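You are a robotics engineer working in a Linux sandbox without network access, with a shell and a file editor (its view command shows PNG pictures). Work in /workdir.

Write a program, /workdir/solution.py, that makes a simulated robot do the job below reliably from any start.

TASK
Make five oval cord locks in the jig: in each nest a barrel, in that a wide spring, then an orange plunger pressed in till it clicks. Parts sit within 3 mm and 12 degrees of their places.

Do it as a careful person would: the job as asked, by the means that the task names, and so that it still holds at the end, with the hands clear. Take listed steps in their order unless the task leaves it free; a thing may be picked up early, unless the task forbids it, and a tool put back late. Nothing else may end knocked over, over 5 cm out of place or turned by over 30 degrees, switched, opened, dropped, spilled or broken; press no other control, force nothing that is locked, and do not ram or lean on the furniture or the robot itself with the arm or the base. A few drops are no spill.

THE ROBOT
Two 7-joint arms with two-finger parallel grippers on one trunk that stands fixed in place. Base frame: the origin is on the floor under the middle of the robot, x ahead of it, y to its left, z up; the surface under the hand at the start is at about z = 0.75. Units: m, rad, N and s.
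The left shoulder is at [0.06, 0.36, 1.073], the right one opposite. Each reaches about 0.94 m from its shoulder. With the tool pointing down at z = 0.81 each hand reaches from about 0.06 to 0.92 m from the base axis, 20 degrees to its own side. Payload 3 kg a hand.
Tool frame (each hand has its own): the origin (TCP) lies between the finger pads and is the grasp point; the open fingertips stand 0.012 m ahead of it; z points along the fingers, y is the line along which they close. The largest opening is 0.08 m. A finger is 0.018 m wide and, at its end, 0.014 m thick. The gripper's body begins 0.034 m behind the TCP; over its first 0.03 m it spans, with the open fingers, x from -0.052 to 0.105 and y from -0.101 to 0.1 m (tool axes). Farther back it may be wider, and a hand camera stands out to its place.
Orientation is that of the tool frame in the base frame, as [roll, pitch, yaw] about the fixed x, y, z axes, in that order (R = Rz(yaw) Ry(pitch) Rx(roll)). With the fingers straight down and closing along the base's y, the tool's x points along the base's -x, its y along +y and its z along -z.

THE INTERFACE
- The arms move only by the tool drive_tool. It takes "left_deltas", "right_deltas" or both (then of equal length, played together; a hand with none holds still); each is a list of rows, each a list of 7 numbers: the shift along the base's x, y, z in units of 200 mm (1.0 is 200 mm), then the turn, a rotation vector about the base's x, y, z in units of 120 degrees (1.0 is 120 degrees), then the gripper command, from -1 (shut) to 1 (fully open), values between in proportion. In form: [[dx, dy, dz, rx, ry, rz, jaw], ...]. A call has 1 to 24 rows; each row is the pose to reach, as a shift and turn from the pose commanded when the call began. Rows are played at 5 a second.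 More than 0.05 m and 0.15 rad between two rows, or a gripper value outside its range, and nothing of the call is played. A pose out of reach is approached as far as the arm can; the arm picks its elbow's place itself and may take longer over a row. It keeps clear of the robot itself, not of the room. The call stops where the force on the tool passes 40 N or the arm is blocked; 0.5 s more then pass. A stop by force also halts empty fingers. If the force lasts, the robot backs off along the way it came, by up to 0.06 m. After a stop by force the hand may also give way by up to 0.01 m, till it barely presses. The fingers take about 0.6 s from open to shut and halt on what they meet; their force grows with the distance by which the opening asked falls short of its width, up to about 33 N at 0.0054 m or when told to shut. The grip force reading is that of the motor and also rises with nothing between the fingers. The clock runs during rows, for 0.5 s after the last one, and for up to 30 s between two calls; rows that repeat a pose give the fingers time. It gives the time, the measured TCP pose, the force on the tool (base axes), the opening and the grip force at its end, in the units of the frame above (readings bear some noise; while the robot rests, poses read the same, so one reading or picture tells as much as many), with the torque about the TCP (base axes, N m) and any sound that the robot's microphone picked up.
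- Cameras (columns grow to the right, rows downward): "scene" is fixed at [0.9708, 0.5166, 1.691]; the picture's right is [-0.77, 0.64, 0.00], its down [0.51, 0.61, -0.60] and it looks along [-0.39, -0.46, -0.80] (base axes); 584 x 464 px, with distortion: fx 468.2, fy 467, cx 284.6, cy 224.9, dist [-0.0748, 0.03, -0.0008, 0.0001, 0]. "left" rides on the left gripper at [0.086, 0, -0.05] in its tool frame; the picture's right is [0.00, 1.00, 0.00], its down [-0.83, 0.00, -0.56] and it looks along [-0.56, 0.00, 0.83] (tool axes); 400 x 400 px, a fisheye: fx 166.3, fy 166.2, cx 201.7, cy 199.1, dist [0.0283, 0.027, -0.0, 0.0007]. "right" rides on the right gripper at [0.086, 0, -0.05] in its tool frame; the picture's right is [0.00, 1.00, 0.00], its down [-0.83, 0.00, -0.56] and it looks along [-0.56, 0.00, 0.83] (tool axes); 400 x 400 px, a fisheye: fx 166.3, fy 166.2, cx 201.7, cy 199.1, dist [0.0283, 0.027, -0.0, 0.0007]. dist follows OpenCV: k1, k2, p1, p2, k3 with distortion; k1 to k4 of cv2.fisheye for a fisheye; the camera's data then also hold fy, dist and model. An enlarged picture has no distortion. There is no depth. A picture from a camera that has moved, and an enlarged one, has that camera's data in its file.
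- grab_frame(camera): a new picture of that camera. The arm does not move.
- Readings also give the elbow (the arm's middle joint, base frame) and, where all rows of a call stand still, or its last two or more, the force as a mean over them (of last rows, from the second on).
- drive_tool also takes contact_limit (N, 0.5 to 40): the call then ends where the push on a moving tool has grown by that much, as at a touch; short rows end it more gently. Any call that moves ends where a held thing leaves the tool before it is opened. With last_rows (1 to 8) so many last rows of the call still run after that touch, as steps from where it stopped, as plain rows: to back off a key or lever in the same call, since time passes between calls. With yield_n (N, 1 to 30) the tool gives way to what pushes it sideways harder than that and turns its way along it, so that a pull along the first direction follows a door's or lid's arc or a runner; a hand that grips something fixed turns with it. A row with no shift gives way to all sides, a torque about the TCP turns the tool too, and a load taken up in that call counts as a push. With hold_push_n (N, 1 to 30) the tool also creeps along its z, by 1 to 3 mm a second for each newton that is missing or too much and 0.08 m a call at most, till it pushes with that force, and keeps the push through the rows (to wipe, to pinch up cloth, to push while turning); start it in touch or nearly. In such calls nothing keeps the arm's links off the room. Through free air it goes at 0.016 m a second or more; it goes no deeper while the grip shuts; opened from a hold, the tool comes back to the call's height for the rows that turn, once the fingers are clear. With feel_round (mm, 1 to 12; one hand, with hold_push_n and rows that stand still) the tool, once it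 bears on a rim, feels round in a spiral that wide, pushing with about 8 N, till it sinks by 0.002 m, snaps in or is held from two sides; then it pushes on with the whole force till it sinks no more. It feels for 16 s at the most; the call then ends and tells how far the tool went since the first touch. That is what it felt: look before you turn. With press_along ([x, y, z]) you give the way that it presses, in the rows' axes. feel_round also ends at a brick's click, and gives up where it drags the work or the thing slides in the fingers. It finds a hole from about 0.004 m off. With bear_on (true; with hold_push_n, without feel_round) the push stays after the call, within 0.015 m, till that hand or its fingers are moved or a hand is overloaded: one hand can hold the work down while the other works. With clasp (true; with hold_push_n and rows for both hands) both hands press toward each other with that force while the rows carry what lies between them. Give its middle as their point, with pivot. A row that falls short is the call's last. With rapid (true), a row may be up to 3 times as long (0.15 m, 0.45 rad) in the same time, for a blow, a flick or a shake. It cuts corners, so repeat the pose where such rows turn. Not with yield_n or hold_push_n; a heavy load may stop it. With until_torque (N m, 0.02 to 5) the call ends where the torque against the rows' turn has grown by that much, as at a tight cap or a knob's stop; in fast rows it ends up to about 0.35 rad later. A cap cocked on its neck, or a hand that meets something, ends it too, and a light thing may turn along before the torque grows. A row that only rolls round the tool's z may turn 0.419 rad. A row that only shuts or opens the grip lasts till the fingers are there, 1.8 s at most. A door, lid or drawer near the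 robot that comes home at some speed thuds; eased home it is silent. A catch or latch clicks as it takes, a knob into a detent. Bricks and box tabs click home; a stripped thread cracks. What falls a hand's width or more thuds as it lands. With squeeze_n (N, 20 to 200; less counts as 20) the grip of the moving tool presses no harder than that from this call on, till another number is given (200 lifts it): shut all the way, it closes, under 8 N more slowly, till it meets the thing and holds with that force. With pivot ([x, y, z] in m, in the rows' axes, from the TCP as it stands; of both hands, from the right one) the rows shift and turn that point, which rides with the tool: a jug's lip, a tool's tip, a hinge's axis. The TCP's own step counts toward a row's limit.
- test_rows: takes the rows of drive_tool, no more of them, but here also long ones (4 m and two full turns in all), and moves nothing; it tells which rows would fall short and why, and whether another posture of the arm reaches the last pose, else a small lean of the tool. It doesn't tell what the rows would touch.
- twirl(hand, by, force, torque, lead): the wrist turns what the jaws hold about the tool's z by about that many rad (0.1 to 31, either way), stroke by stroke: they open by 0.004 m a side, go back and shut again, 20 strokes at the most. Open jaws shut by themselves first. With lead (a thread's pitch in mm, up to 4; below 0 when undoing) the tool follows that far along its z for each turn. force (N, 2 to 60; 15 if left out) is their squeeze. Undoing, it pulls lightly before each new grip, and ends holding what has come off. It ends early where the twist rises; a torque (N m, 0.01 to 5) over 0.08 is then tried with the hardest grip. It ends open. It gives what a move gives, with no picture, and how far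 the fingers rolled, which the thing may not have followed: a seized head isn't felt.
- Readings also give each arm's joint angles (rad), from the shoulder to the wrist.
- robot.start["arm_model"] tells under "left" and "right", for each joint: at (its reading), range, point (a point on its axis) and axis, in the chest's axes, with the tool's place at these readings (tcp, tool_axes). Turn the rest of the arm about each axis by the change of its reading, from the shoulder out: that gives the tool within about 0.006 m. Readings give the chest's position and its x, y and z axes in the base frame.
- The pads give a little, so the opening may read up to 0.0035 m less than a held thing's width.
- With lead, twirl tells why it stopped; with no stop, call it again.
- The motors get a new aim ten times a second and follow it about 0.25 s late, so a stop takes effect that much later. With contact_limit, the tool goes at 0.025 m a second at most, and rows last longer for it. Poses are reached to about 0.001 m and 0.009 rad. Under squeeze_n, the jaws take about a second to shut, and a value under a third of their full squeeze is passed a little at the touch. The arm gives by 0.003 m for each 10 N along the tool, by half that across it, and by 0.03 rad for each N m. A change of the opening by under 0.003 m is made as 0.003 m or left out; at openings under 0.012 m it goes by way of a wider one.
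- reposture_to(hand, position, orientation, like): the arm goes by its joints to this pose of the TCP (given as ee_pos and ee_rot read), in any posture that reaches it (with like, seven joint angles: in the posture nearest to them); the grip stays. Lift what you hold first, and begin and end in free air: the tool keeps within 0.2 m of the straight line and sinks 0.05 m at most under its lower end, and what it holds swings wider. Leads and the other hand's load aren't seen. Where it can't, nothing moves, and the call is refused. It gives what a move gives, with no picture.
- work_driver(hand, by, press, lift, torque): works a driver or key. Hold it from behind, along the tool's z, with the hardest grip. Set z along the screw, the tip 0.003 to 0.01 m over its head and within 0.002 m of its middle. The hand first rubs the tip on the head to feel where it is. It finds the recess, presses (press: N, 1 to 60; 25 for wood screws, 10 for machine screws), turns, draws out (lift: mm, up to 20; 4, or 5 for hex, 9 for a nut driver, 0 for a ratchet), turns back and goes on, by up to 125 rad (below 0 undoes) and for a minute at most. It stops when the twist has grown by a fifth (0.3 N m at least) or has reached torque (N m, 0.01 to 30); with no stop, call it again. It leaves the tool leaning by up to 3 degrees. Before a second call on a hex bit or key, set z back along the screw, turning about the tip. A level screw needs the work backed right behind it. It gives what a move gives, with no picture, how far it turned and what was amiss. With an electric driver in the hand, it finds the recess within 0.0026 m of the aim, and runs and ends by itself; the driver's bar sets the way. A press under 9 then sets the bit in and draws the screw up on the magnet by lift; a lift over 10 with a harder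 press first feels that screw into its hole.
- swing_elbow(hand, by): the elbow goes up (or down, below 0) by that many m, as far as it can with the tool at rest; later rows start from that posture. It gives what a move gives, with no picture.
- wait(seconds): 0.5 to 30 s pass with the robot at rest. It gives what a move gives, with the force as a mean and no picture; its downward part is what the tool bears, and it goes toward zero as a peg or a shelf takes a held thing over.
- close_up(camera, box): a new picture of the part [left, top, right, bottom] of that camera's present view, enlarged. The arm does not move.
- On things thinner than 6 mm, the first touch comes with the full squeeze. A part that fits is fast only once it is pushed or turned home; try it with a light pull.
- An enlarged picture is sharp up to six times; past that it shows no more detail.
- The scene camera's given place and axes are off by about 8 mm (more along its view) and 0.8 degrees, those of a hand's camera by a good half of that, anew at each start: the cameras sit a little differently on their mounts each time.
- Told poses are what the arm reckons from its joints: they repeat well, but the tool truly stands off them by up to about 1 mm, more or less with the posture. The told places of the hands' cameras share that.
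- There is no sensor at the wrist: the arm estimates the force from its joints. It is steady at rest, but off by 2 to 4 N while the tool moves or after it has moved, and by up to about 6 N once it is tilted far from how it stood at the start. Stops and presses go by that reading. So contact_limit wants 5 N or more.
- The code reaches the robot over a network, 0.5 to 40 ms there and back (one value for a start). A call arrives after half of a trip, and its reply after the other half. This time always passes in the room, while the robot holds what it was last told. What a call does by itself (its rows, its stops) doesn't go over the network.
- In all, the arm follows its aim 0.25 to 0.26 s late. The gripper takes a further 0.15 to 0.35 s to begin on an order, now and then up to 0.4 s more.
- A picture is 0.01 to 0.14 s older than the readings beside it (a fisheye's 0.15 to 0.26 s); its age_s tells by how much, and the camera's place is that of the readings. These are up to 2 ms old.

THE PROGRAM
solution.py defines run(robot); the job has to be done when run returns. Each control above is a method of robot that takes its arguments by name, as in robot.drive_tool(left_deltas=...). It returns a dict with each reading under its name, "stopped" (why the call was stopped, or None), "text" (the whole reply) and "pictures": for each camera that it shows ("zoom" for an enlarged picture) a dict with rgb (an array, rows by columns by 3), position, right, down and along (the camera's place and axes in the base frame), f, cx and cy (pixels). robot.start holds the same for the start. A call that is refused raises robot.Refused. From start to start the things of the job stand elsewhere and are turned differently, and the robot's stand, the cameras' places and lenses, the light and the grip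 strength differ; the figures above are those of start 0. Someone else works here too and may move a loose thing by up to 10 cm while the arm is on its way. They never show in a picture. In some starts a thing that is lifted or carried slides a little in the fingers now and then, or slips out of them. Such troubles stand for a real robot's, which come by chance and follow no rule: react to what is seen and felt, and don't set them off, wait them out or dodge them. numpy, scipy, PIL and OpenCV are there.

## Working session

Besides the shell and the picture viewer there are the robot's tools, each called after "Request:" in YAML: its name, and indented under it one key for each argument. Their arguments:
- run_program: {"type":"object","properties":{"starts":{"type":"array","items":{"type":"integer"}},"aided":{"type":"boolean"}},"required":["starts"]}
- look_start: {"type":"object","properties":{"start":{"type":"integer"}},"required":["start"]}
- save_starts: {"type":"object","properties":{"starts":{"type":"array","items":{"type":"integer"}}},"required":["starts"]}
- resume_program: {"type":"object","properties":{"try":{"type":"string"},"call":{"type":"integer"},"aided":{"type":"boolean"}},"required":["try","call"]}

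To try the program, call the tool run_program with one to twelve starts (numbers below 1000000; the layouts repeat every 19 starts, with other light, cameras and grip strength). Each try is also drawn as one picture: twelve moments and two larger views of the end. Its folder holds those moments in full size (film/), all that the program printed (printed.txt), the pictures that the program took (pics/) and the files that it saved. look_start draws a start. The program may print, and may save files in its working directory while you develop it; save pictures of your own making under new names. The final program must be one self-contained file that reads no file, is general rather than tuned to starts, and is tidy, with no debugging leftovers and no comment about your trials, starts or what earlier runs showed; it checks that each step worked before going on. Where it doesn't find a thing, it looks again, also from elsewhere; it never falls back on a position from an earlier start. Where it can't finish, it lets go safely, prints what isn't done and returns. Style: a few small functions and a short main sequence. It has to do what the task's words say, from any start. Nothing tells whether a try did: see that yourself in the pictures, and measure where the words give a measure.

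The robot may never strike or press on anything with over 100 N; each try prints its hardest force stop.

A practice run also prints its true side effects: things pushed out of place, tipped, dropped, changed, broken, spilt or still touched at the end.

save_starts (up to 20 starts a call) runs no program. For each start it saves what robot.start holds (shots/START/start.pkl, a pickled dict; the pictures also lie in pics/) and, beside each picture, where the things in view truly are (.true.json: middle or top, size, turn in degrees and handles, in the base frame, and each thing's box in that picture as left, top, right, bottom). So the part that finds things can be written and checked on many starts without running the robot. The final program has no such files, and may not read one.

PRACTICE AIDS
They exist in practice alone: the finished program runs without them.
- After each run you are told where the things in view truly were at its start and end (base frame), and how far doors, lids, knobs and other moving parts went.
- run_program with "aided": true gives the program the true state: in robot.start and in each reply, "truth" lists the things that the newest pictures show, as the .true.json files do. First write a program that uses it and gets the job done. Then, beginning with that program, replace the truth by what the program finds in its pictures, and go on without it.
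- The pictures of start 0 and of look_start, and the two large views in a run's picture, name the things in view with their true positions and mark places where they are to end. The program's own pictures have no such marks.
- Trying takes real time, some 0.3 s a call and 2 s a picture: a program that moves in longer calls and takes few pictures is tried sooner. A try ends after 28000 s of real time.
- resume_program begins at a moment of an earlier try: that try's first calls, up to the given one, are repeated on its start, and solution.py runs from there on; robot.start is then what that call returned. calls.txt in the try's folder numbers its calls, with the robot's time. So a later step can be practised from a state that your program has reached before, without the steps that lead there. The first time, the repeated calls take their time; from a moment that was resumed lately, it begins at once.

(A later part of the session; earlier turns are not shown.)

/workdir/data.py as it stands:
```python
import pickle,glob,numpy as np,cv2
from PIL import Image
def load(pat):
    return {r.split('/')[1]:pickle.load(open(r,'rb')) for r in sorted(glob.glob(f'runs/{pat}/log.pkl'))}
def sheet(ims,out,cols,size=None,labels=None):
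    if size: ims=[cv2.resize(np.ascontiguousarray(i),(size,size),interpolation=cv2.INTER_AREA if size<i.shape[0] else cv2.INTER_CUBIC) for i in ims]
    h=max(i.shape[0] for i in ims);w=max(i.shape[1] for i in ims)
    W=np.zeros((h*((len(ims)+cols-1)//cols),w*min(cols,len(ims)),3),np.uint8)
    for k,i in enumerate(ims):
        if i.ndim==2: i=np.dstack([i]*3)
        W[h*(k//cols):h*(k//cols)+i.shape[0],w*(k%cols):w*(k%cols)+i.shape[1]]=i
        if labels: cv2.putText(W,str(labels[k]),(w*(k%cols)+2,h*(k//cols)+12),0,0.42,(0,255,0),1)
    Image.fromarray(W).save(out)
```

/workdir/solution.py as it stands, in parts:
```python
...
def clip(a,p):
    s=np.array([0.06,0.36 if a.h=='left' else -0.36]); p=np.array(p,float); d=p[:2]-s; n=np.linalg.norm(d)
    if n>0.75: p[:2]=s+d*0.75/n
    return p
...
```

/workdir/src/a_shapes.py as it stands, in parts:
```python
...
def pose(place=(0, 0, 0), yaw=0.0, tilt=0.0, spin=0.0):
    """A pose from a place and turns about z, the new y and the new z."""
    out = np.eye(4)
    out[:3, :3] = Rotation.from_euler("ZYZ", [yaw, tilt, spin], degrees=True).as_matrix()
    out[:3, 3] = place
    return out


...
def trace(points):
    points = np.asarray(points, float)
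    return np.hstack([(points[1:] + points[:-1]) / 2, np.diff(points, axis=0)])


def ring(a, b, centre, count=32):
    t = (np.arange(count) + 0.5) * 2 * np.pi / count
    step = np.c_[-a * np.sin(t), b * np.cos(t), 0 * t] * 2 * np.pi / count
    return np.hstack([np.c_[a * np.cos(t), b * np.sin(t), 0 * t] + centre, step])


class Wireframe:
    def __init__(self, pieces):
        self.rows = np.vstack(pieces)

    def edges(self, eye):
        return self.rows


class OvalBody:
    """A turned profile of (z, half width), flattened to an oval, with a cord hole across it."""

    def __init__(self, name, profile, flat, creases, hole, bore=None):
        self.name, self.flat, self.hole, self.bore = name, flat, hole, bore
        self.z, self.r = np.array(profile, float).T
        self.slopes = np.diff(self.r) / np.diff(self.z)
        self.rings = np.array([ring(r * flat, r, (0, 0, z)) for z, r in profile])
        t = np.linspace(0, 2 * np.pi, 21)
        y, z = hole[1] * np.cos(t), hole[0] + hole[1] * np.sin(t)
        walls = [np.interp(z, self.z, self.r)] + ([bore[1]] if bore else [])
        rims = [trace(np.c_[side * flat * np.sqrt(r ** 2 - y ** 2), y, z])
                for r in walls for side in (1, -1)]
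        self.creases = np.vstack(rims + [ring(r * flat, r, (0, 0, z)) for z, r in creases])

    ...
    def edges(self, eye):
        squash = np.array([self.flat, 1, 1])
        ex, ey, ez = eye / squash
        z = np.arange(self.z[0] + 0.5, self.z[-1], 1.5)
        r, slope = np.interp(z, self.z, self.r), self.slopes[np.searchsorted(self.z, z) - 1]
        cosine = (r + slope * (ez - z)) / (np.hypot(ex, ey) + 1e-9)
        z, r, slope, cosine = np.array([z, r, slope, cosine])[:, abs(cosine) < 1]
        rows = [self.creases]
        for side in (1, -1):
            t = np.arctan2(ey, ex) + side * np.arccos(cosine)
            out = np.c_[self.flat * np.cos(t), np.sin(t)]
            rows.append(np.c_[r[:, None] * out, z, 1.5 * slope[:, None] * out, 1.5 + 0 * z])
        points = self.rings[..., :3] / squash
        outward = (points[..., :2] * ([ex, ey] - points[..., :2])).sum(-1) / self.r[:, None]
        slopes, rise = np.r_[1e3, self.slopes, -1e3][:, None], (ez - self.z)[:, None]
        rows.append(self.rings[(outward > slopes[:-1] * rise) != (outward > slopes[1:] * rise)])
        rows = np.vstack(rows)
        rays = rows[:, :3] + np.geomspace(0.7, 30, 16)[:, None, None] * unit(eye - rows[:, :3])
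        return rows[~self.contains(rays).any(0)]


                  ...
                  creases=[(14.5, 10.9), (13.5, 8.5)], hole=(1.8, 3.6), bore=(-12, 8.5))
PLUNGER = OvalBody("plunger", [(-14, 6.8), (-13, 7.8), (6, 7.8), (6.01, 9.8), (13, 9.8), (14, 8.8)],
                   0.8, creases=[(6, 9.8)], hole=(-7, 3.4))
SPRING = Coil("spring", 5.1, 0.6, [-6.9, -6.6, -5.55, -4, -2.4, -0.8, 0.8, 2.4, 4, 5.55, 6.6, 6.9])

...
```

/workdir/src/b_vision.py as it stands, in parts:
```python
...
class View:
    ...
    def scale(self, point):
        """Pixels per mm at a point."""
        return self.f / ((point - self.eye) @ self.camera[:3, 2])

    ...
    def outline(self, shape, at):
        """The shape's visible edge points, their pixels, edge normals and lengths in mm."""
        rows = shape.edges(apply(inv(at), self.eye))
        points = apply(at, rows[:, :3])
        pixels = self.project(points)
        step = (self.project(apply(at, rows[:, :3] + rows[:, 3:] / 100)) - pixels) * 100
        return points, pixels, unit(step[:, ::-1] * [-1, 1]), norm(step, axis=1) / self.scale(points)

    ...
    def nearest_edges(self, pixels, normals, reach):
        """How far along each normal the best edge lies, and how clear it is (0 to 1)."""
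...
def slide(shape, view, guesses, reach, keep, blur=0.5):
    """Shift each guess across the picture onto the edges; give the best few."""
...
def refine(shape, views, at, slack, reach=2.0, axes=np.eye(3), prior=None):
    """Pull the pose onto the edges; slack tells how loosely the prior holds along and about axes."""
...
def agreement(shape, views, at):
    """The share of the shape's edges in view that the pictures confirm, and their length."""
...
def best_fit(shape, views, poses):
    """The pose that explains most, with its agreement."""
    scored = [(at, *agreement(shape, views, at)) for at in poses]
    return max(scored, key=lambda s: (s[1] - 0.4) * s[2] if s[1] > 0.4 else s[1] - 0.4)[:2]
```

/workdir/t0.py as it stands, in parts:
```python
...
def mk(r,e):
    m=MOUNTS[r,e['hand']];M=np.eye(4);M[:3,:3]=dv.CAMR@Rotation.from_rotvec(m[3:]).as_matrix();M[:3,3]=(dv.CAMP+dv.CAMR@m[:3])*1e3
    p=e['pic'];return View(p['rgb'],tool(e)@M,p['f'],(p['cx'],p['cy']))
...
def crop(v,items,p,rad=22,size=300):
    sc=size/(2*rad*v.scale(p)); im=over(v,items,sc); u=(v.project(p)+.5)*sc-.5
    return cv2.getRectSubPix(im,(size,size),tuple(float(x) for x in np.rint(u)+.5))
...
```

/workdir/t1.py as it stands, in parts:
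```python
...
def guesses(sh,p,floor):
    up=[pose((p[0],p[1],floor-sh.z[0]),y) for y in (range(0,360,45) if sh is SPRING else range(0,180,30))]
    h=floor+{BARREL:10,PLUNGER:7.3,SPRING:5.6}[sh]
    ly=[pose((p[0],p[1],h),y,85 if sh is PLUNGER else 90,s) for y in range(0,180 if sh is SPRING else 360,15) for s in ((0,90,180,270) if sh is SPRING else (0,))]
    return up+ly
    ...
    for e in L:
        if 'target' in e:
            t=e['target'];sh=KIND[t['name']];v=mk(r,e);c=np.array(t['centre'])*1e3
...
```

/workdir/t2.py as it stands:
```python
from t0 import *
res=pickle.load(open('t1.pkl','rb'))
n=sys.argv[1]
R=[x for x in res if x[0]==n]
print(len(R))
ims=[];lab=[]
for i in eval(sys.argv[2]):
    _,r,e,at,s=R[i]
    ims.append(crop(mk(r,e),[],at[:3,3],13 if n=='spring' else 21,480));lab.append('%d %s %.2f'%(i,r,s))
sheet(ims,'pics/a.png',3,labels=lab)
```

View /workdir/pics/a.png

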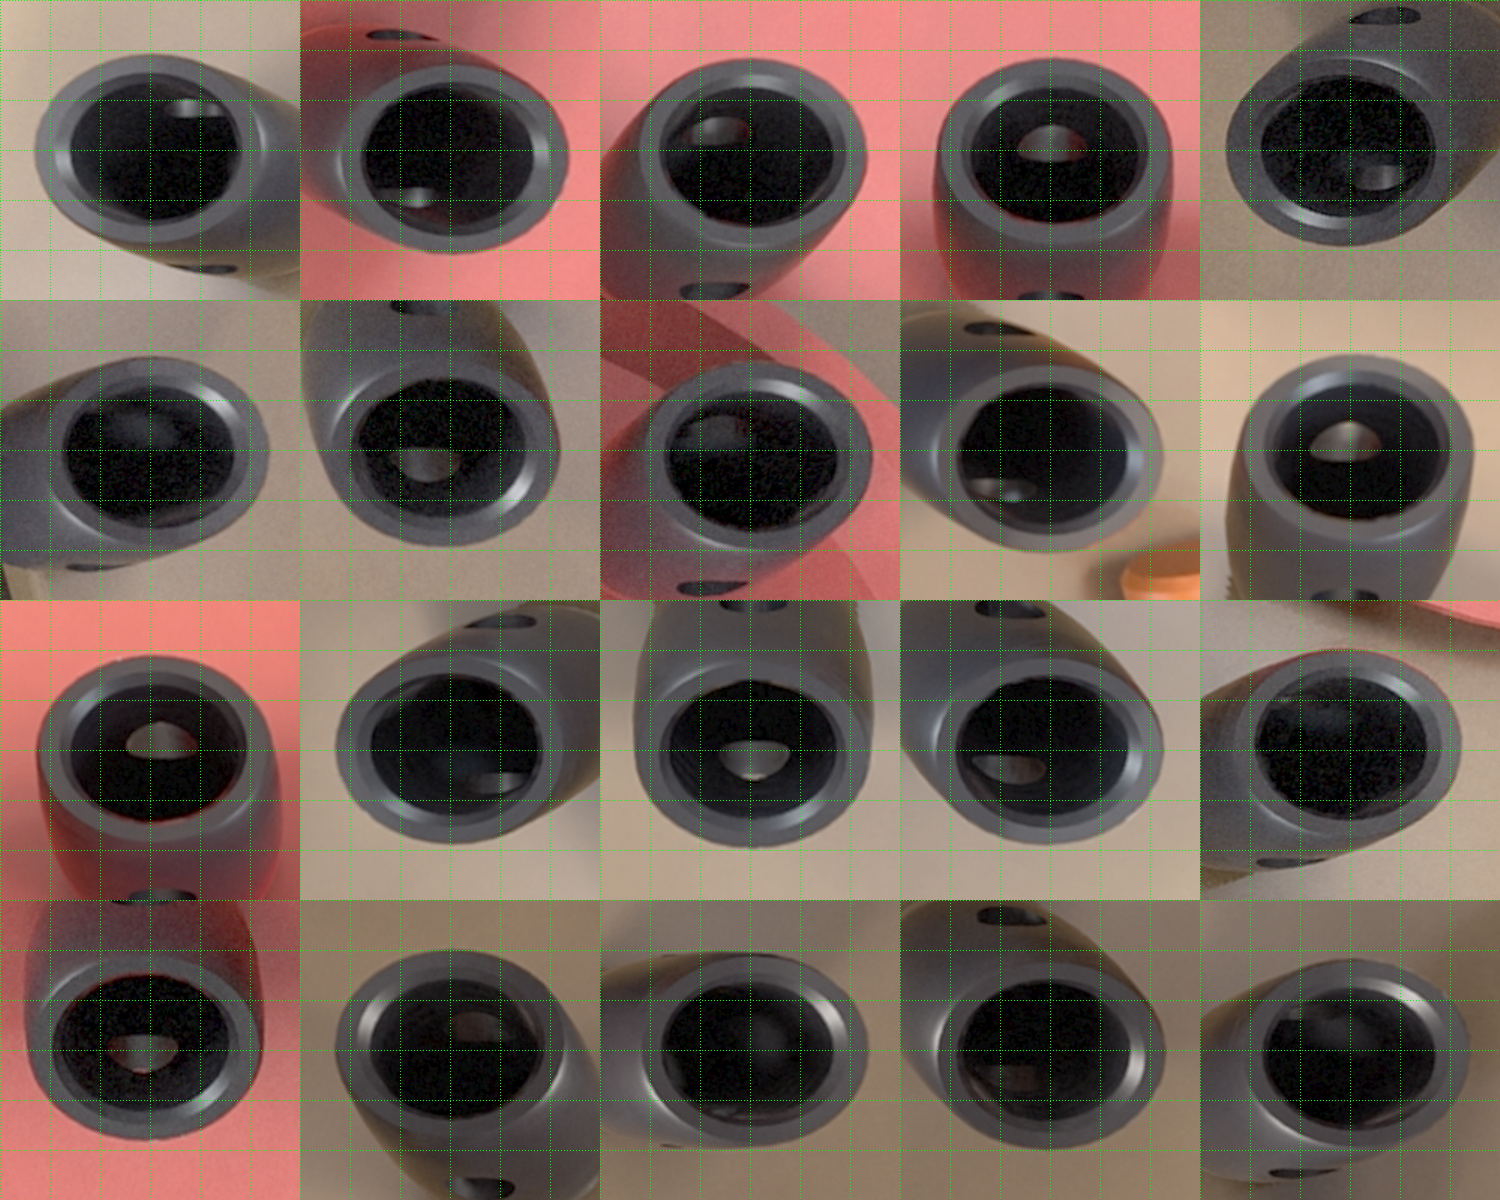

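```bash
cd /workdir && cat > t4.py <<'EOF'
from t0 import *
from scipy.optimize import least_squares
from scipy.spatial import cKDTree
res=pickle.load(open('t1.pkl','rb'))
def bundle(make,x,items,slack,spans=(0.8,0.6,0.5,0.4,0.3,0.25,0.25)):
    x0=np.array(x,float);x=x0.copy()
    for span in spans:
        sh=make(x);M=[]
        for it in items:
            v=it[0];it[1]=refine(sh,[v],it[1],slack,reach=span,prior=it[2])
            _,px,n,l=v.outline(sh,it[1]);o,c=v.nearest_edges(px,n,span*v.scale(it[1][:3,3]))
            M.append((px+o[:,None]*n,n,np.sqrt(c*l)))
        def f(x):
            sh=make(x);out=[(x-x0)*.3]
            for (v,at,_),(q,nq,w) in zip(items,M):
                _,px,n,l=v.outline(sh,at);s=v.scale(at[:3,3])
                d=q[:,None]-px[None];dn=(d*n).sum(2)*np.sign(nq@n.T);dt=norm(d,axis=2)
                j=(abs(dn)+np.maximum(dt-1.3*s,0)+s*3*(1-abs(nq@n.T))).argmin(1)
                r=dn[np.arange(len(j)),j]/s;out.append(w*np.clip(r,-span,span))
            return np.concatenate(out)
        for _ in range(2):
            r=f(x);J=[]
            for k in range(len(x)):
                h=np.zeros(len(x));h[k]=1e-5;j=(f(x+h)-r)/1e-5;j[abs(j)>40]=0;J.append(j)
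            J=np.array(J).T;w=1/np.sqrt(1+(r/(span/3))**2);w[:len(x)]=1
            x=x-np.linalg.lstsq(J*w[:,None],r*w,rcond=None)[0]
        sh=make(x);print(span,np.round(x,3).tolist(),np.mean([agreement(sh,[i[0]],i[1])[0] for i in items]))
    return sh
if __name__=='__main__':
    n=sys.argv[1];items=[]
    for _,r,e,at,s in [x for x in res if x[0]==n and (x[1],x[2]['hand'])!=('007_start32','right')]:
        t=e['target']
        if t['tilt']==0 and n=='barrel': at=pose(np.array(t['centre'])*1e3,t['yaw']-90)
        items.append([mk(r,e),at,at.copy()])
    if n=='barrel':
        make=lambda x:OvalBody('barrel',list(zip([-14.5,-13.3,-7,0,7,14.5],x[:6])),x[6],[(14.5,x[5]),(14.5,x[7]),(x[9],x[8])],(x[10],x[11]),(-12,x[8]))
        sh=bundle(make,[10.2,11.3,12.2,12.6,12.3,11.5,.805,9.6,8.3,13.2,1.8,3.6],items,(2,2,.3,.5,.5,2))
    if n=='plunger':
        make=lambda x:OvalBody('plunger',[(-14,x[0]),(x[1],x[2]),(x[3],x[2]),(x[3]+.01,x[4]),(x[5],x[4]),(x[10],x[6])],x[7],[(x[3],x[4])],(x[8],x[9]))
        sh=bundle(make,[6.8,-13,7.8,6,9.8,13,8.8,.8,-7,3.4,14],items,(2,2,.3,9,9,9))
    S=[agreement(sh,[i[0]],i[1])[0] for i in items];o=np.argsort(S)
    o=[o[0],o[1],o[2],o[len(o)//2],o[-2],o[-1]]
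    sheet([crop(items[i][0],[(sh,items[i][1])],items[i][1][:3,3],20,480) for i in o],'pics/a.png',3,labels=['%.2f'%S[i] for i in o])
EOF
time python t4.py barrel
```

```text
0.8 [10.254, 11.282, 12.439, 12.792, 12.585, 11.494, 0.811, 9.433, 8.429, 13.35, 1.83, 3.67] 0.6617396922108957
0.6 [10.295, 11.244, 12.541, 12.935, 12.656, 11.459, 0.817, 9.374, 8.444, 13.35, 1.816, 3.689] 0.7478601878179038
0.5 [10.336, 11.223, 12.612, 12.981, 12.675, 11.448, 0.818, 9.364, 8.456, 13.337, 1.809, 3.704] 0.7568977549176358
0.4 [10.365, 11.21, 12.645, 12.995, 12.678, 11.438, 0.819, 9.363, 8.464, 13.328, 1.803, 3.712] 0.7589451518637368
0.3 [10.376, 11.197, 12.658, 12.998, 12.668, 11.425, 0.819, 9.362, 8.469, 13.32, 1.792, 3.714] 0.7584198921789609
0.25 [10.382, 11.187, 12.671, 13.0, 12.654, 11.41, 0.819, 9.361, 8.471, 13.311, 1.782, 3.716] 0.7569661573359534
0.25 [10.393, 11.183, 12.678, 12.999, 12.648, 11.401, 0.819, 9.361, 8.474, 13.301, 1.774, 3.718] 0.7569989708637364
real	0m16.378s
user	0m15.584s
sys	0m0.223s
```

View /workdir/pics/a.png

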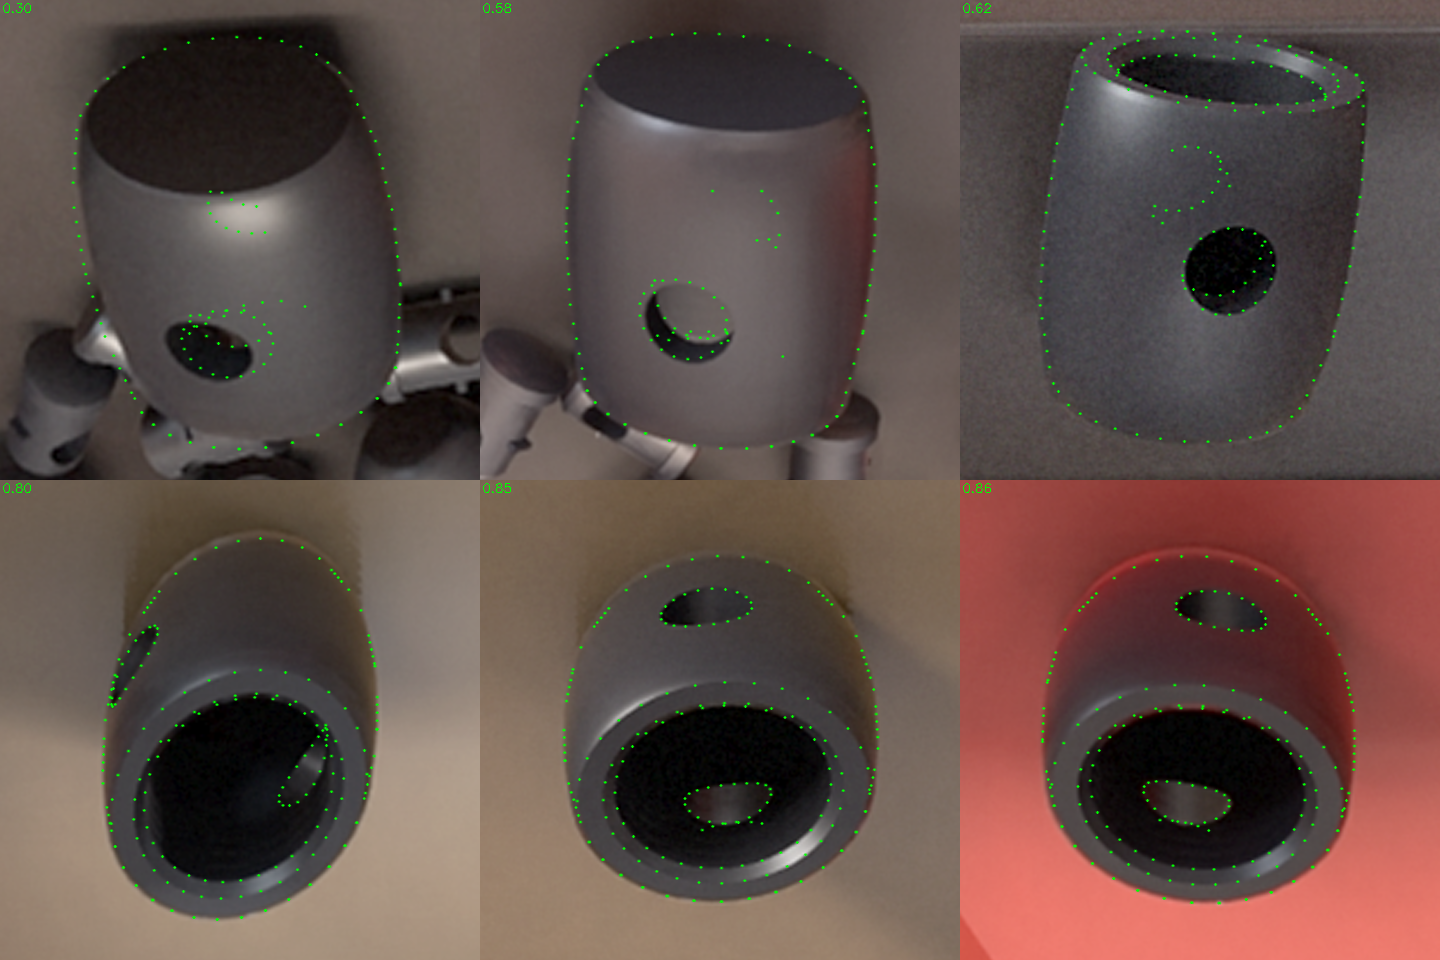

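```bash
cd /workdir && python - <<'EOF'
s=open('src/a_shapes.py').read()
a=s.index('    def __init__(self, name, profile, flat, creases, hole, bore=None):')
b=s.index('    def edges(self, eye):\n        squash')
s=s[:a]+'''    def __init__(self, name, profile, flat, creases, hole, bore=((0, -1),)):
        self.name, self.flat, self.hole, self.bore = name, flat, hole, np.array(bore).T
        self.z, self.r = np.array(profile, float).T
        self.slopes = np.diff(self.r) / np.diff(self.z)
        self.rings = np.array([ring(r * flat, r, (0, 0, z)) for z, r in profile])
        t = np.linspace(0, 2 * np.pi, 21)
        y, z = hole[1] * np.cos(t), hole[0] + hole[1] * np.sin(t)
        rims = [trace(np.c_[side * flat * np.sqrt(r ** 2 - y ** 2), y, z]) for side in (1, -1)
                for r in (np.interp(z, self.z, self.r), np.interp(z, *self.bore)) if r[0] > 0]
        self.creases = np.vstack(rims + [ring(r * flat, r, (0, 0, z)) for z, r in creases])

    def contains(self, points, skin=0.12):
        x, y, z = np.moveaxis(points, -1, 0)
        r = np.hypot(x / self.flat, y)
        return ((r < np.interp(z, self.z, self.r, 0, 0) - skin)
                & (r > np.interp(z, *self.bore, -1) + skin)
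                & (np.hypot(y, z - self.hole[0]) > self.hole[1] + skin))

'''+s[b:]
s=s.replace("np.geomspace(0.7, 30, 16)","np.r_[0.7, 1.5, 3:27:2]")
open('src/a_shapes.py','w').write(s)
s=open('t4.py').read()
s=s.replace("[(14.5,x[5]),(14.5,x[7]),(x[9],x[8])],(x[10],x[11]),(-12,x[8]))","[(-14.5,x[0]),(14.5,x[5]),(14.5,x[7]),(x[9],x[8])],(x[10],x[11]),[(-12,x[8]),(x[9],x[8]),(14.5,x[7])])").replace("[10.2,11.3,12.2,12.6,12.3,11.5,.805,9.6,8.3,13.2,1.8,3.6]","[10.393, 11.183, 12.678, 12.999, 12.648, 11.401, 0.819, 9.361, 8.474, 13.301, 1.774, 3.718]").replace("items,(2,2,.3,.5,.5,2)","items,(2,2,.3,2,2,9)")
open('t4.py','w').write(s)
EOF
python t4.py barrel | tail -1; cp pics/a.png pics/b.png; python t4.py plunger
```

```text
Traceback (most recent call last):
  File "/workdir/t4.py", line 1, in <module>
    from t0 import *
  File "/workdir/t0.py", line 3, in <module>
    for f in sorted(glob.glob('src/*.py')): exec(compile(open(f).read(),f,'exec'))
                                            ~~~~^^^^^^^^^^^^^^^^^^^^^^^^^^^^^^^^^^
  File "src/a_shapes.py", line 136, in <module>
    BARREL = OvalBody("barrel", [(-14.5, 10.3), (-13.5, 11.1), (-8.5, 12.1), (-2, 12.5), (7, 12.2),
  File "src/a_shapes.py", line 88, in __init__
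    for r in (np.interp(z, self.z, self.r), np.interp(z, *self.bore)) if r[0] > 0]
                                            ~~~~~~~~~^^^^^^^^^^^^^^^
ValueError: object of too small depth for desired array
Traceback (most recent call last):
  File "/workdir/t4.py", line 1, in <module>
    from t0 import *
  File "/workdir/t0.py", line 3, in <module>
    for f in sorted(glob.glob('src/*.py')): exec(compile(open(f).read(),f,'exec'))
                                            ~~~~^^^^^^^^^^^^^^^^^^^^^^^^^^^^^^^^^^
  File "src/a_shapes.py", line 136, in <module>
    BARREL = OvalBody("barrel", [(-14.5, 10.3), (-13.5, 11.1), (-8.5, 12.1), (-2, 12.5), (7, 12.2),
  File "src/a_shapes.py", line 88, in __init__
    for r in (np.interp(z, self.z, self.r), np.interp(z, *self.bore)) if r[0] > 0]
                                            ~~~~~~~~~^^^^^^^^^^^^^^^
ValueError: object of too small depth for desired array
```

View /workdir/pics/a.png

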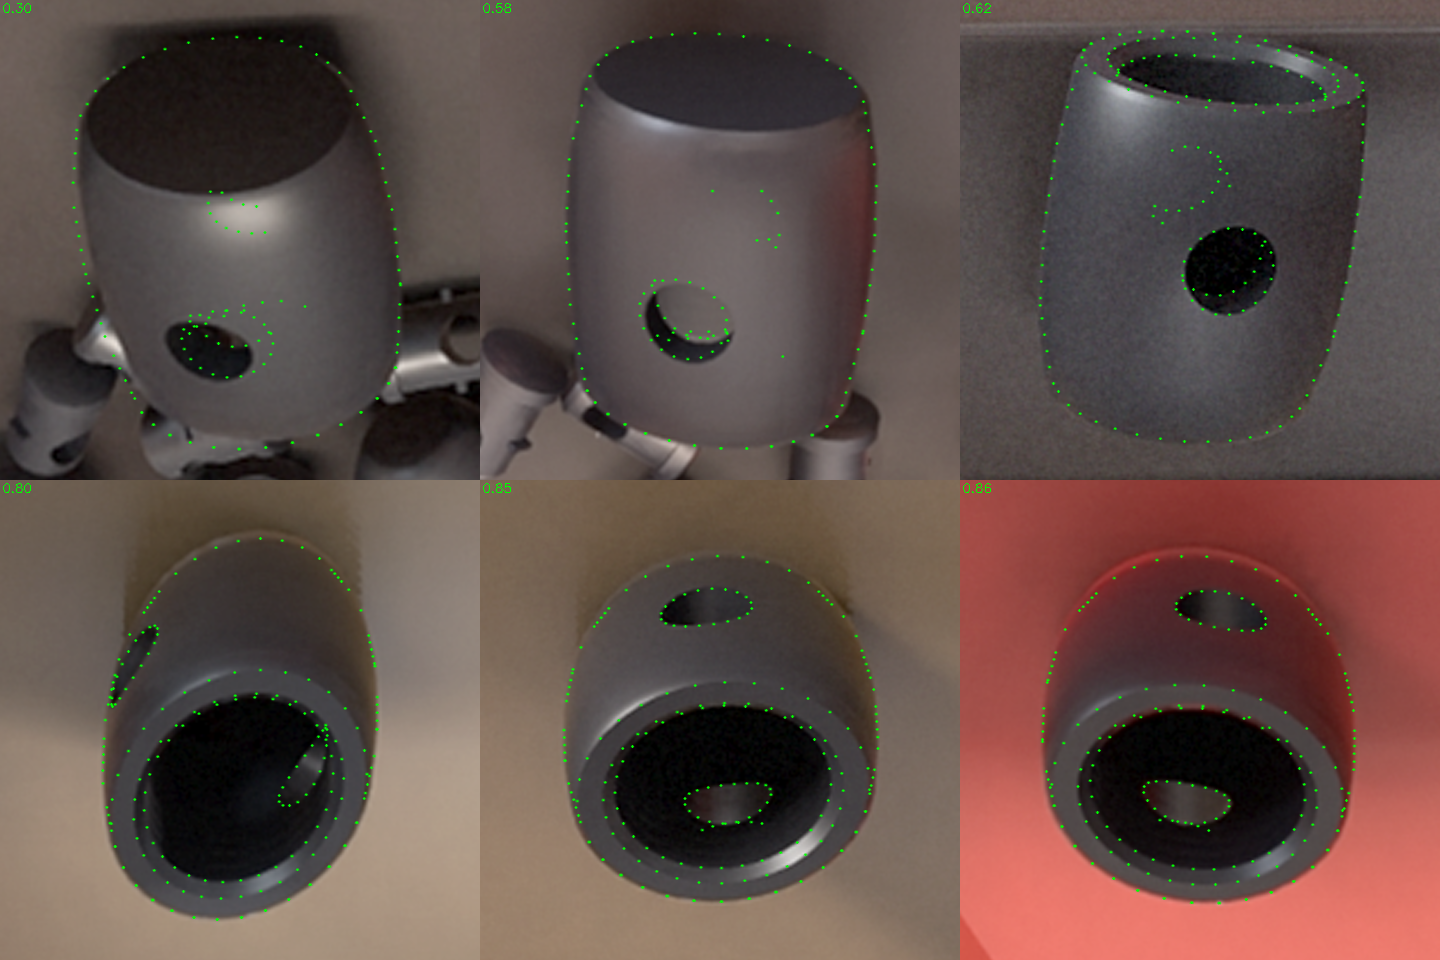

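```bash
cd /workdir && python - <<'EOF'
s=open('src/a_shapes.py').read()
a=s.index('BARREL = ');b=s.index('PLUNGER = ')
s=s[:a]+'''BARREL = OvalBody("barrel", [(-14.5, 10.4), (-13.3, 11.2), (-7, 12.7), (0, 13), (7, 12.65), (14.5, 11.4)],
                  0.82, creases=[(-14.5, 10.4), (14.5, 11.4), (14.5, 9.35), (13.3, 8.5)],
                  hole=(1.8, 3.7), bore=[(-12, 8.5), (13.3, 8.5), (14.5, 9.35)])
'''+s[b:]
open('src/a_shapes.py','w').write(s)
EOF
python t1.py; python t4.py barrel | tail -1; cp pics/a.png pics/b.png; python t4.py plunger
```

```text
20.626052856445312
barrel med [ 0.23 -0.39  0.08  0.01  0.23  0.81] sd [0.68 1.38 0.95 0.86 0.47 0.06] min [-0.22 -1.22 -2.81 -1.39  0.02  0.59] max [2.76 4.23 1.29 2.03 1.5  0.86]
plunger med [ 0.32 -0.08  0.57  0.48  0.27  0.73] sd [0.68 1.6  1.14 3.25 1.74 0.05] min [ -0.83  -0.99  -2.95 -14.97  -2.61   0.63] max [1.63 4.42 1.68 2.92 5.1  0.84]
spring med [ 0.84 -0.4  -0.68  0.7   1.29  0.62] sd [ 0.47  0.88  0.58 48.53  1.04  0.05] min [  0.01  -1.64  -1.6  -85.42  -2.42   0.46] max [ 2.33  3.31  0.68 81.78  2.52  0.67]
0.25 [10.607, 11.229, 12.681, 12.996, 12.658, 11.424, 0.819, 9.371, 8.478, 13.317, 1.872, 3.728] 0.7912375131164914
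0.8 [6.922, -12.695, 7.911, 5.955, 9.94, 12.553, 8.887, 0.764, -6.8, 3.327, 14.058] 0.7465253691912069
0.6 [6.961, -12.659, 7.974, 5.945, 10.021, 12.522, 8.9, 0.75, -6.718, 3.327, 14.083] 0.7903525871951195
0.5 [7.0, -12.625, 8.018, 5.946, 10.079, 12.509, 8.914, 0.743, -6.676, 3.331, 14.096] 0.8186874225672259
0.4 [7.031, -12.597, 8.046, 5.949, 10.11, 12.5, 8.922, 0.741, -6.65, 3.336, 14.102] 0.8322265855503285
0.3 [7.037, -12.607, 8.062, 5.954, 10.125, 12.507, 8.927, 0.742, -6.633, 3.335, 14.102] 0.8412288307663573
0.25 [7.035, -12.613, 8.072, 5.958, 10.136, 12.499, 8.932, 0.744, -6.622, 3.334, 14.101] 0.8468490755097104
0.25 [7.025, -12.618, 8.082, 5.962, 10.145, 12.48, 8.938, 0.747, -6.611, 3.334, 14.099] 0.853948815824558
```

View /workdir/pics/a.png

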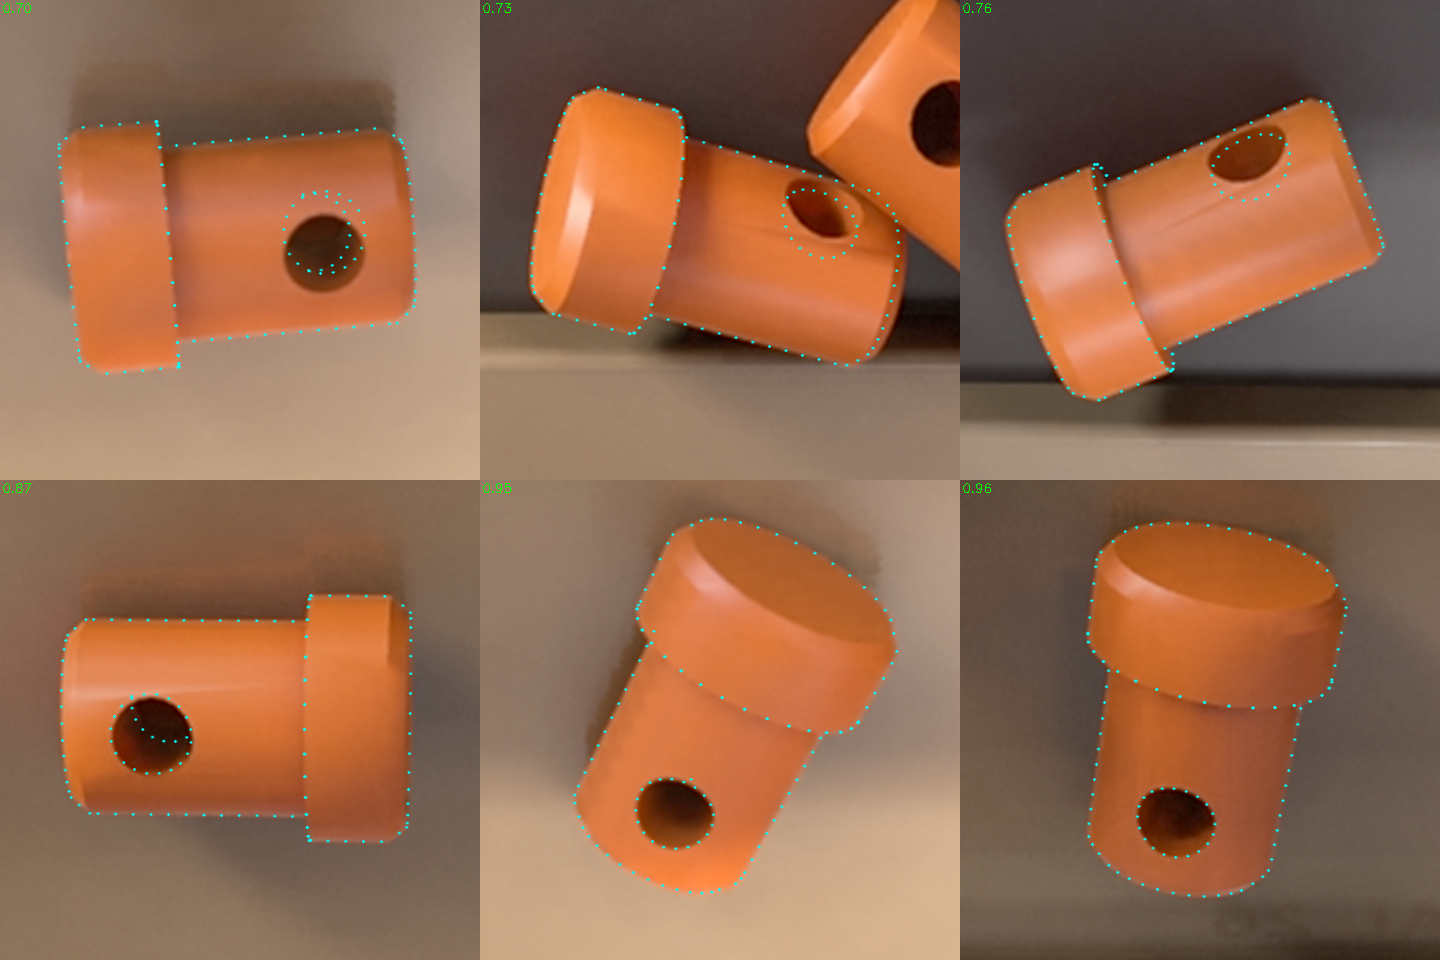

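```bash
cd /workdir && python - <<'EOF'
s=open('src/a_shapes.py').read()
a=s.index('PLUNGER = ');b=s.index('SPRING = ')
s=s[:a]+'''PLUNGER = OvalBody("plunger", [(-14, 7), (-12.6, 8.1), (6, 8.1), (6.01, 10.15), (12.5, 10.15), (14.1, 8.9)],
                   0.82, creases=[(6, 10.15)], hole=(-6.6, 3.33))
'''+s[b:]
s=s.replace('''        return ((r < np.interp(z, self.z, self.r, 0, 0) - skin)
                & (r > np.interp(z, *self.bore, -1) + skin)
                & (np.hypot(y, z - self.hole[0]) > self.hole[1] + skin))
''','''        return (r < np.interp(z, self.z, self.r, 0, 0) - skin) & (r > np.interp(z, *self.bore, -1) + skin)
''').replace("self.name, self.flat, self.hole, self.bore = name, flat, hole, np.array(bore).T","self.name, self.flat, self.bore = name, flat, np.array(bore).T")
open('src/a_shapes.py','w').write(s)
s=open('t4.py').read()
s=s.replace("[6.8,-13,7.8,6,9.8,13,8.8,.8,-7,3.4,14],items,(2,2,.3,9,9,9)","[7,-12.6,8.1,6,10.15,12.5,8.9,.82,-6.6,3.33,14.1],items,(2,2,.3,9,9,9)")
open('t4.py','w').write(s)
s=open('t1.py').read().replace("PLUNGER:7.3","PLUNGER:7.8").replace("BARREL:10,","BARREL:10.6,").replace("if 'target' in e:","if 'target' in e and (r,e['hand'])!=('007_start32','right'):")
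open('t1.py','w').write(s)
EOF
python t1.py;  python t4.py plunger; python t2.py spring "[0,7,12,18,22,25]"
```

```text
15.501928806304932
barrel med [ 0.23 -0.39  0.15 -0.09  0.22  0.81] sd [0.34 0.44 0.56 0.66 0.37 0.05] min [-0.59 -1.22 -0.52 -1.39  0.02  0.62] max [0.95 0.63 1.26 1.31 1.43 0.87]
plunger med [ 0.3  -0.14  0.02 -0.07  0.08  0.94] sd [0.53 0.47 0.51 1.05 0.37 0.03] min [-0.51 -1.06 -1.24 -5.06 -0.78  0.86] max [1.34 0.85 0.64 0.72 0.92 0.98]
spring med [ 0.83 -0.42 -0.69  0.46  1.26  0.62] sd [ 0.47  0.54  0.59 46.97  1.05  0.05] min [  0.01  -1.64  -1.6  -85.42  -2.42   0.46] max [ 2.33  0.27  0.68 75.52  2.52  0.67]
0.8 [7.055, -12.605, 8.122, 5.987, 10.207, 12.543, 8.931, 0.809, -6.521, 3.317, 14.096] 0.9381289235180296
0.6 [7.069, -12.604, 8.127, 5.987, 10.217, 12.541, 8.936, 0.806, -6.509, 3.32, 14.101] 0.9387374652356479
0.5 [7.074, -12.602, 8.13, 5.99, 10.22, 12.539, 8.936, 0.805, -6.507, 3.322, 14.105] 0.9492976996828419
0.4 [7.074, -12.605, 8.131, 5.993, 10.222, 12.535, 8.938, 0.804, -6.505, 3.322, 14.107] 0.9495048177594932
0.3 [7.072, -12.608, 8.132, 5.997, 10.223, 12.532, 8.933, 0.804, -6.502, 3.323, 14.111] 0.9494711138735945
0.25 [7.069, -12.611, 8.132, 6.0, 10.223, 12.532, 8.93, 0.804, -6.5, 3.324, 14.114] 0.9494967211698193
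0.25 [7.067, -12.611, 8.132, 6.002, 10.223, 12.533, 8.93, 0.803, -6.497, 3.324, 14.116] 0.9435807231756786
29
```

View /workdir/pics/a.png

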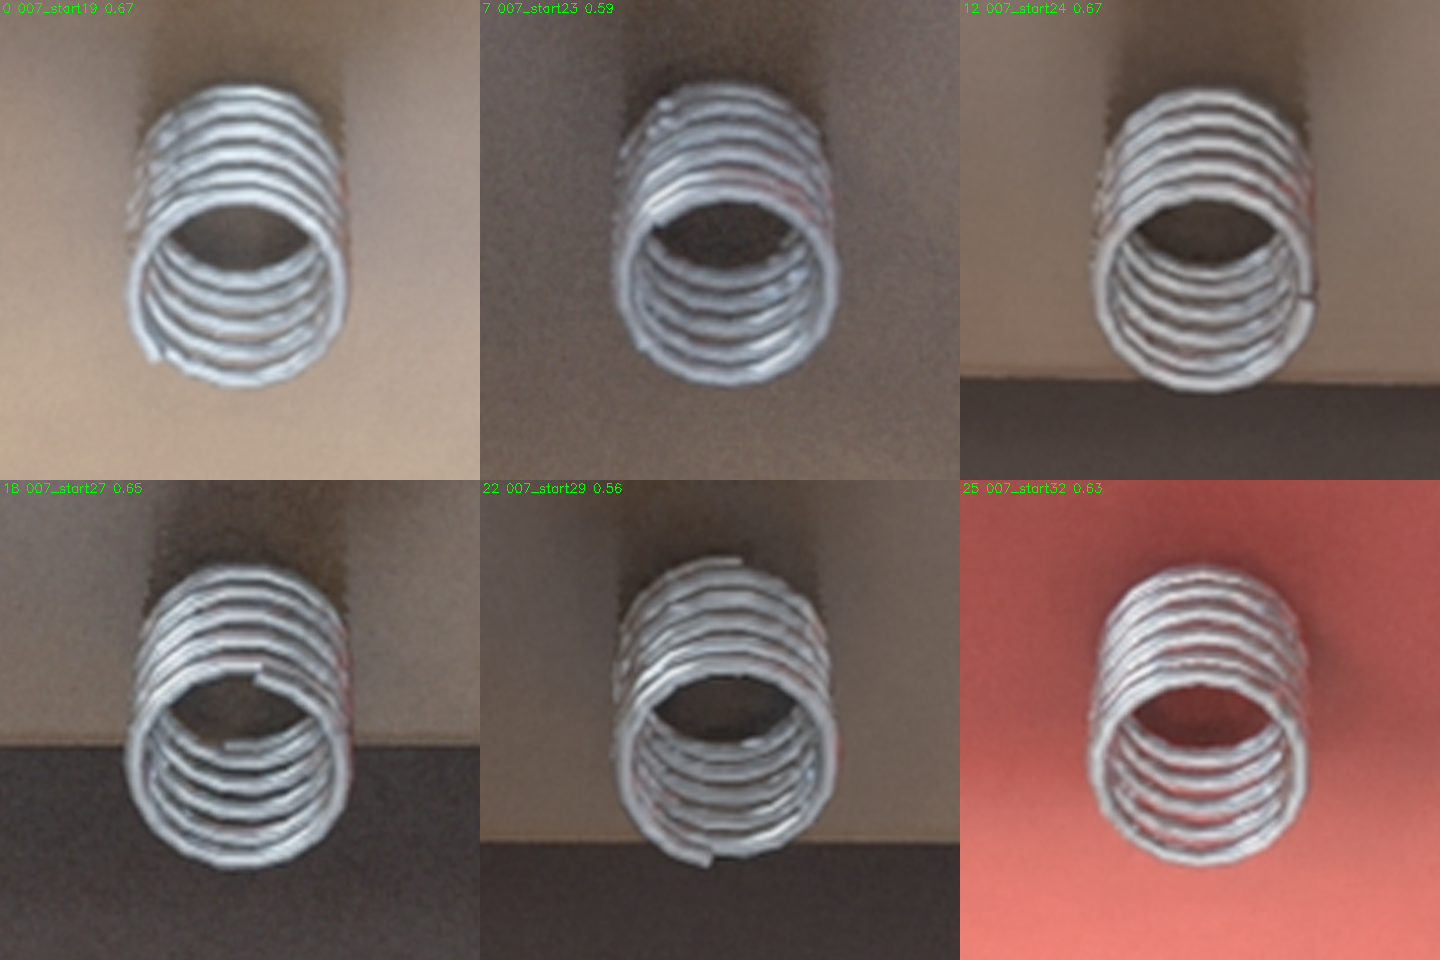

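```bash
cd /workdir && sed -i 's/PLUNGER = OvalBody("plunger", .*/PLUNGER = OvalBody("plunger", [(-14, 7.1), (-12.6, 8.1), (6, 8.1), (6.01, 10.2), (12.5, 10.2), (14.1, 8.9)],/; s/0.82, creases=\[(6, 10.15)\], hole=(-6.6, 3.33))/0.81, creases=[(6, 10.2)], hole=(-6.5, 3.3))/' src/a_shapes.py && cat > t5.py <<'EOF'
from t4 import *
class C2(Coil):
    def __init__(s,x,hand=1):
        radius,wire,turns,dead,dz,top=x
        s.name='spring';s.wire=wire;s.z=np.array([-7.5,7.5])
        t=np.linspace(0,turns,89);z=np.interp(t,[0,dead,turns-dead,turns],[-top,-top+dz,top-dz,top]);t=(t-turns/2)*2*np.pi*hand
        s.rows=trace(np.c_[radius*np.cos(t),radius*np.sin(t),z])
x=[5.3,.42,5.5,.75,.8,7.1]
for hand in(1,-1):
    sh=C2(x,hand);items=[]
    for _,r,e,at,s in [q for q in res if q[0]=='spring']:
        t=e['target'];v=mk(r,e);at=at.copy();at[:3,3]=np.array(t['centre'])*1e3
        if t['tilt']==0: at=pose(at[:3,3])
        G=slide(sh,v,[at@pose(spin=a) for a in range(0,360,20)],1,4,0.2)
        at,s=best_fit(sh,[v],[refine(sh,[v],g,(2,2,.3,1,1,30),reach=.4) for g in G]);items.append([v,at,at.copy()])
    sh=bundle(lambda x:C2(x,hand),x,items,(2,2,.3,1,1,30),(.3,.3,.25,.25,.2,.2,.2,.2))
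    S=[agreement(sh,[i[0]],i[1])[0] for i in items];o=np.argsort(S)
    o=[o[0],o[1],o[2],o[len(o)//2],o[-2],o[-1]]
    if hand==1: sheet([crop(items[i][0],[(sh,items[i][1])],items[i][1][:3,3],12,480) for i in o],'pics/a.png',3,labels=['%.2f'%S[i] for i in o])
EOF
python t5.py
```

```text
0.3 [5.305, 0.409, 5.506, 0.733, 0.681, 7.03] 0.6260815337445644
0.3 [5.307, 0.399, 5.508, 0.732, 0.619, 6.98] 0.6315176744090276
0.25 [5.31, 0.393, 5.509, 0.73, 0.581, 6.95] 0.6262627852056077
0.25 [5.312, 0.389, 5.51, 0.724, 0.544, 6.93] 0.6298250837067854
0.2 [5.315, 0.387, 5.512, 0.722, 0.517, 6.91] 0.6284892840306092
0.2 [5.318, 0.384, 5.515, 0.723, 0.498, 6.898] 0.6288556171914854
0.2 [5.321, 0.384, 5.517, 0.723, 0.475, 6.883] 0.6271180214243096
0.2 [5.322, 0.383, 5.518, 0.72, 0.441, 6.86] 0.6279307810142178
0.3 [5.3, 0.407, 5.497, 0.717, 0.639, 7.027] 0.60524462492513
0.3 [5.301, 0.395, 5.491, 0.686, 0.509, 6.974] 0.6052017422058095
0.25 [5.3, 0.389, 5.487, 0.678, 0.469, 6.943] 0.6116422091508661
0.25 [5.298, 0.383, 5.48, 0.666, 0.424, 6.917] 0.612113223681203
0.2 [5.294, 0.378, 5.474, 0.668, 0.439, 6.911] 0.6104962368882153
0.2 [5.29, 0.374, 5.466, 0.662, 0.44, 6.908] 0.613577957274184
0.2 [5.285, 0.37, 5.458, 0.658, 0.429, 6.893] 0.6115055649064821
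0.2 [5.281, 0.365, 5.452, 0.656, 0.433, 6.883] 0.6120413884417075
```

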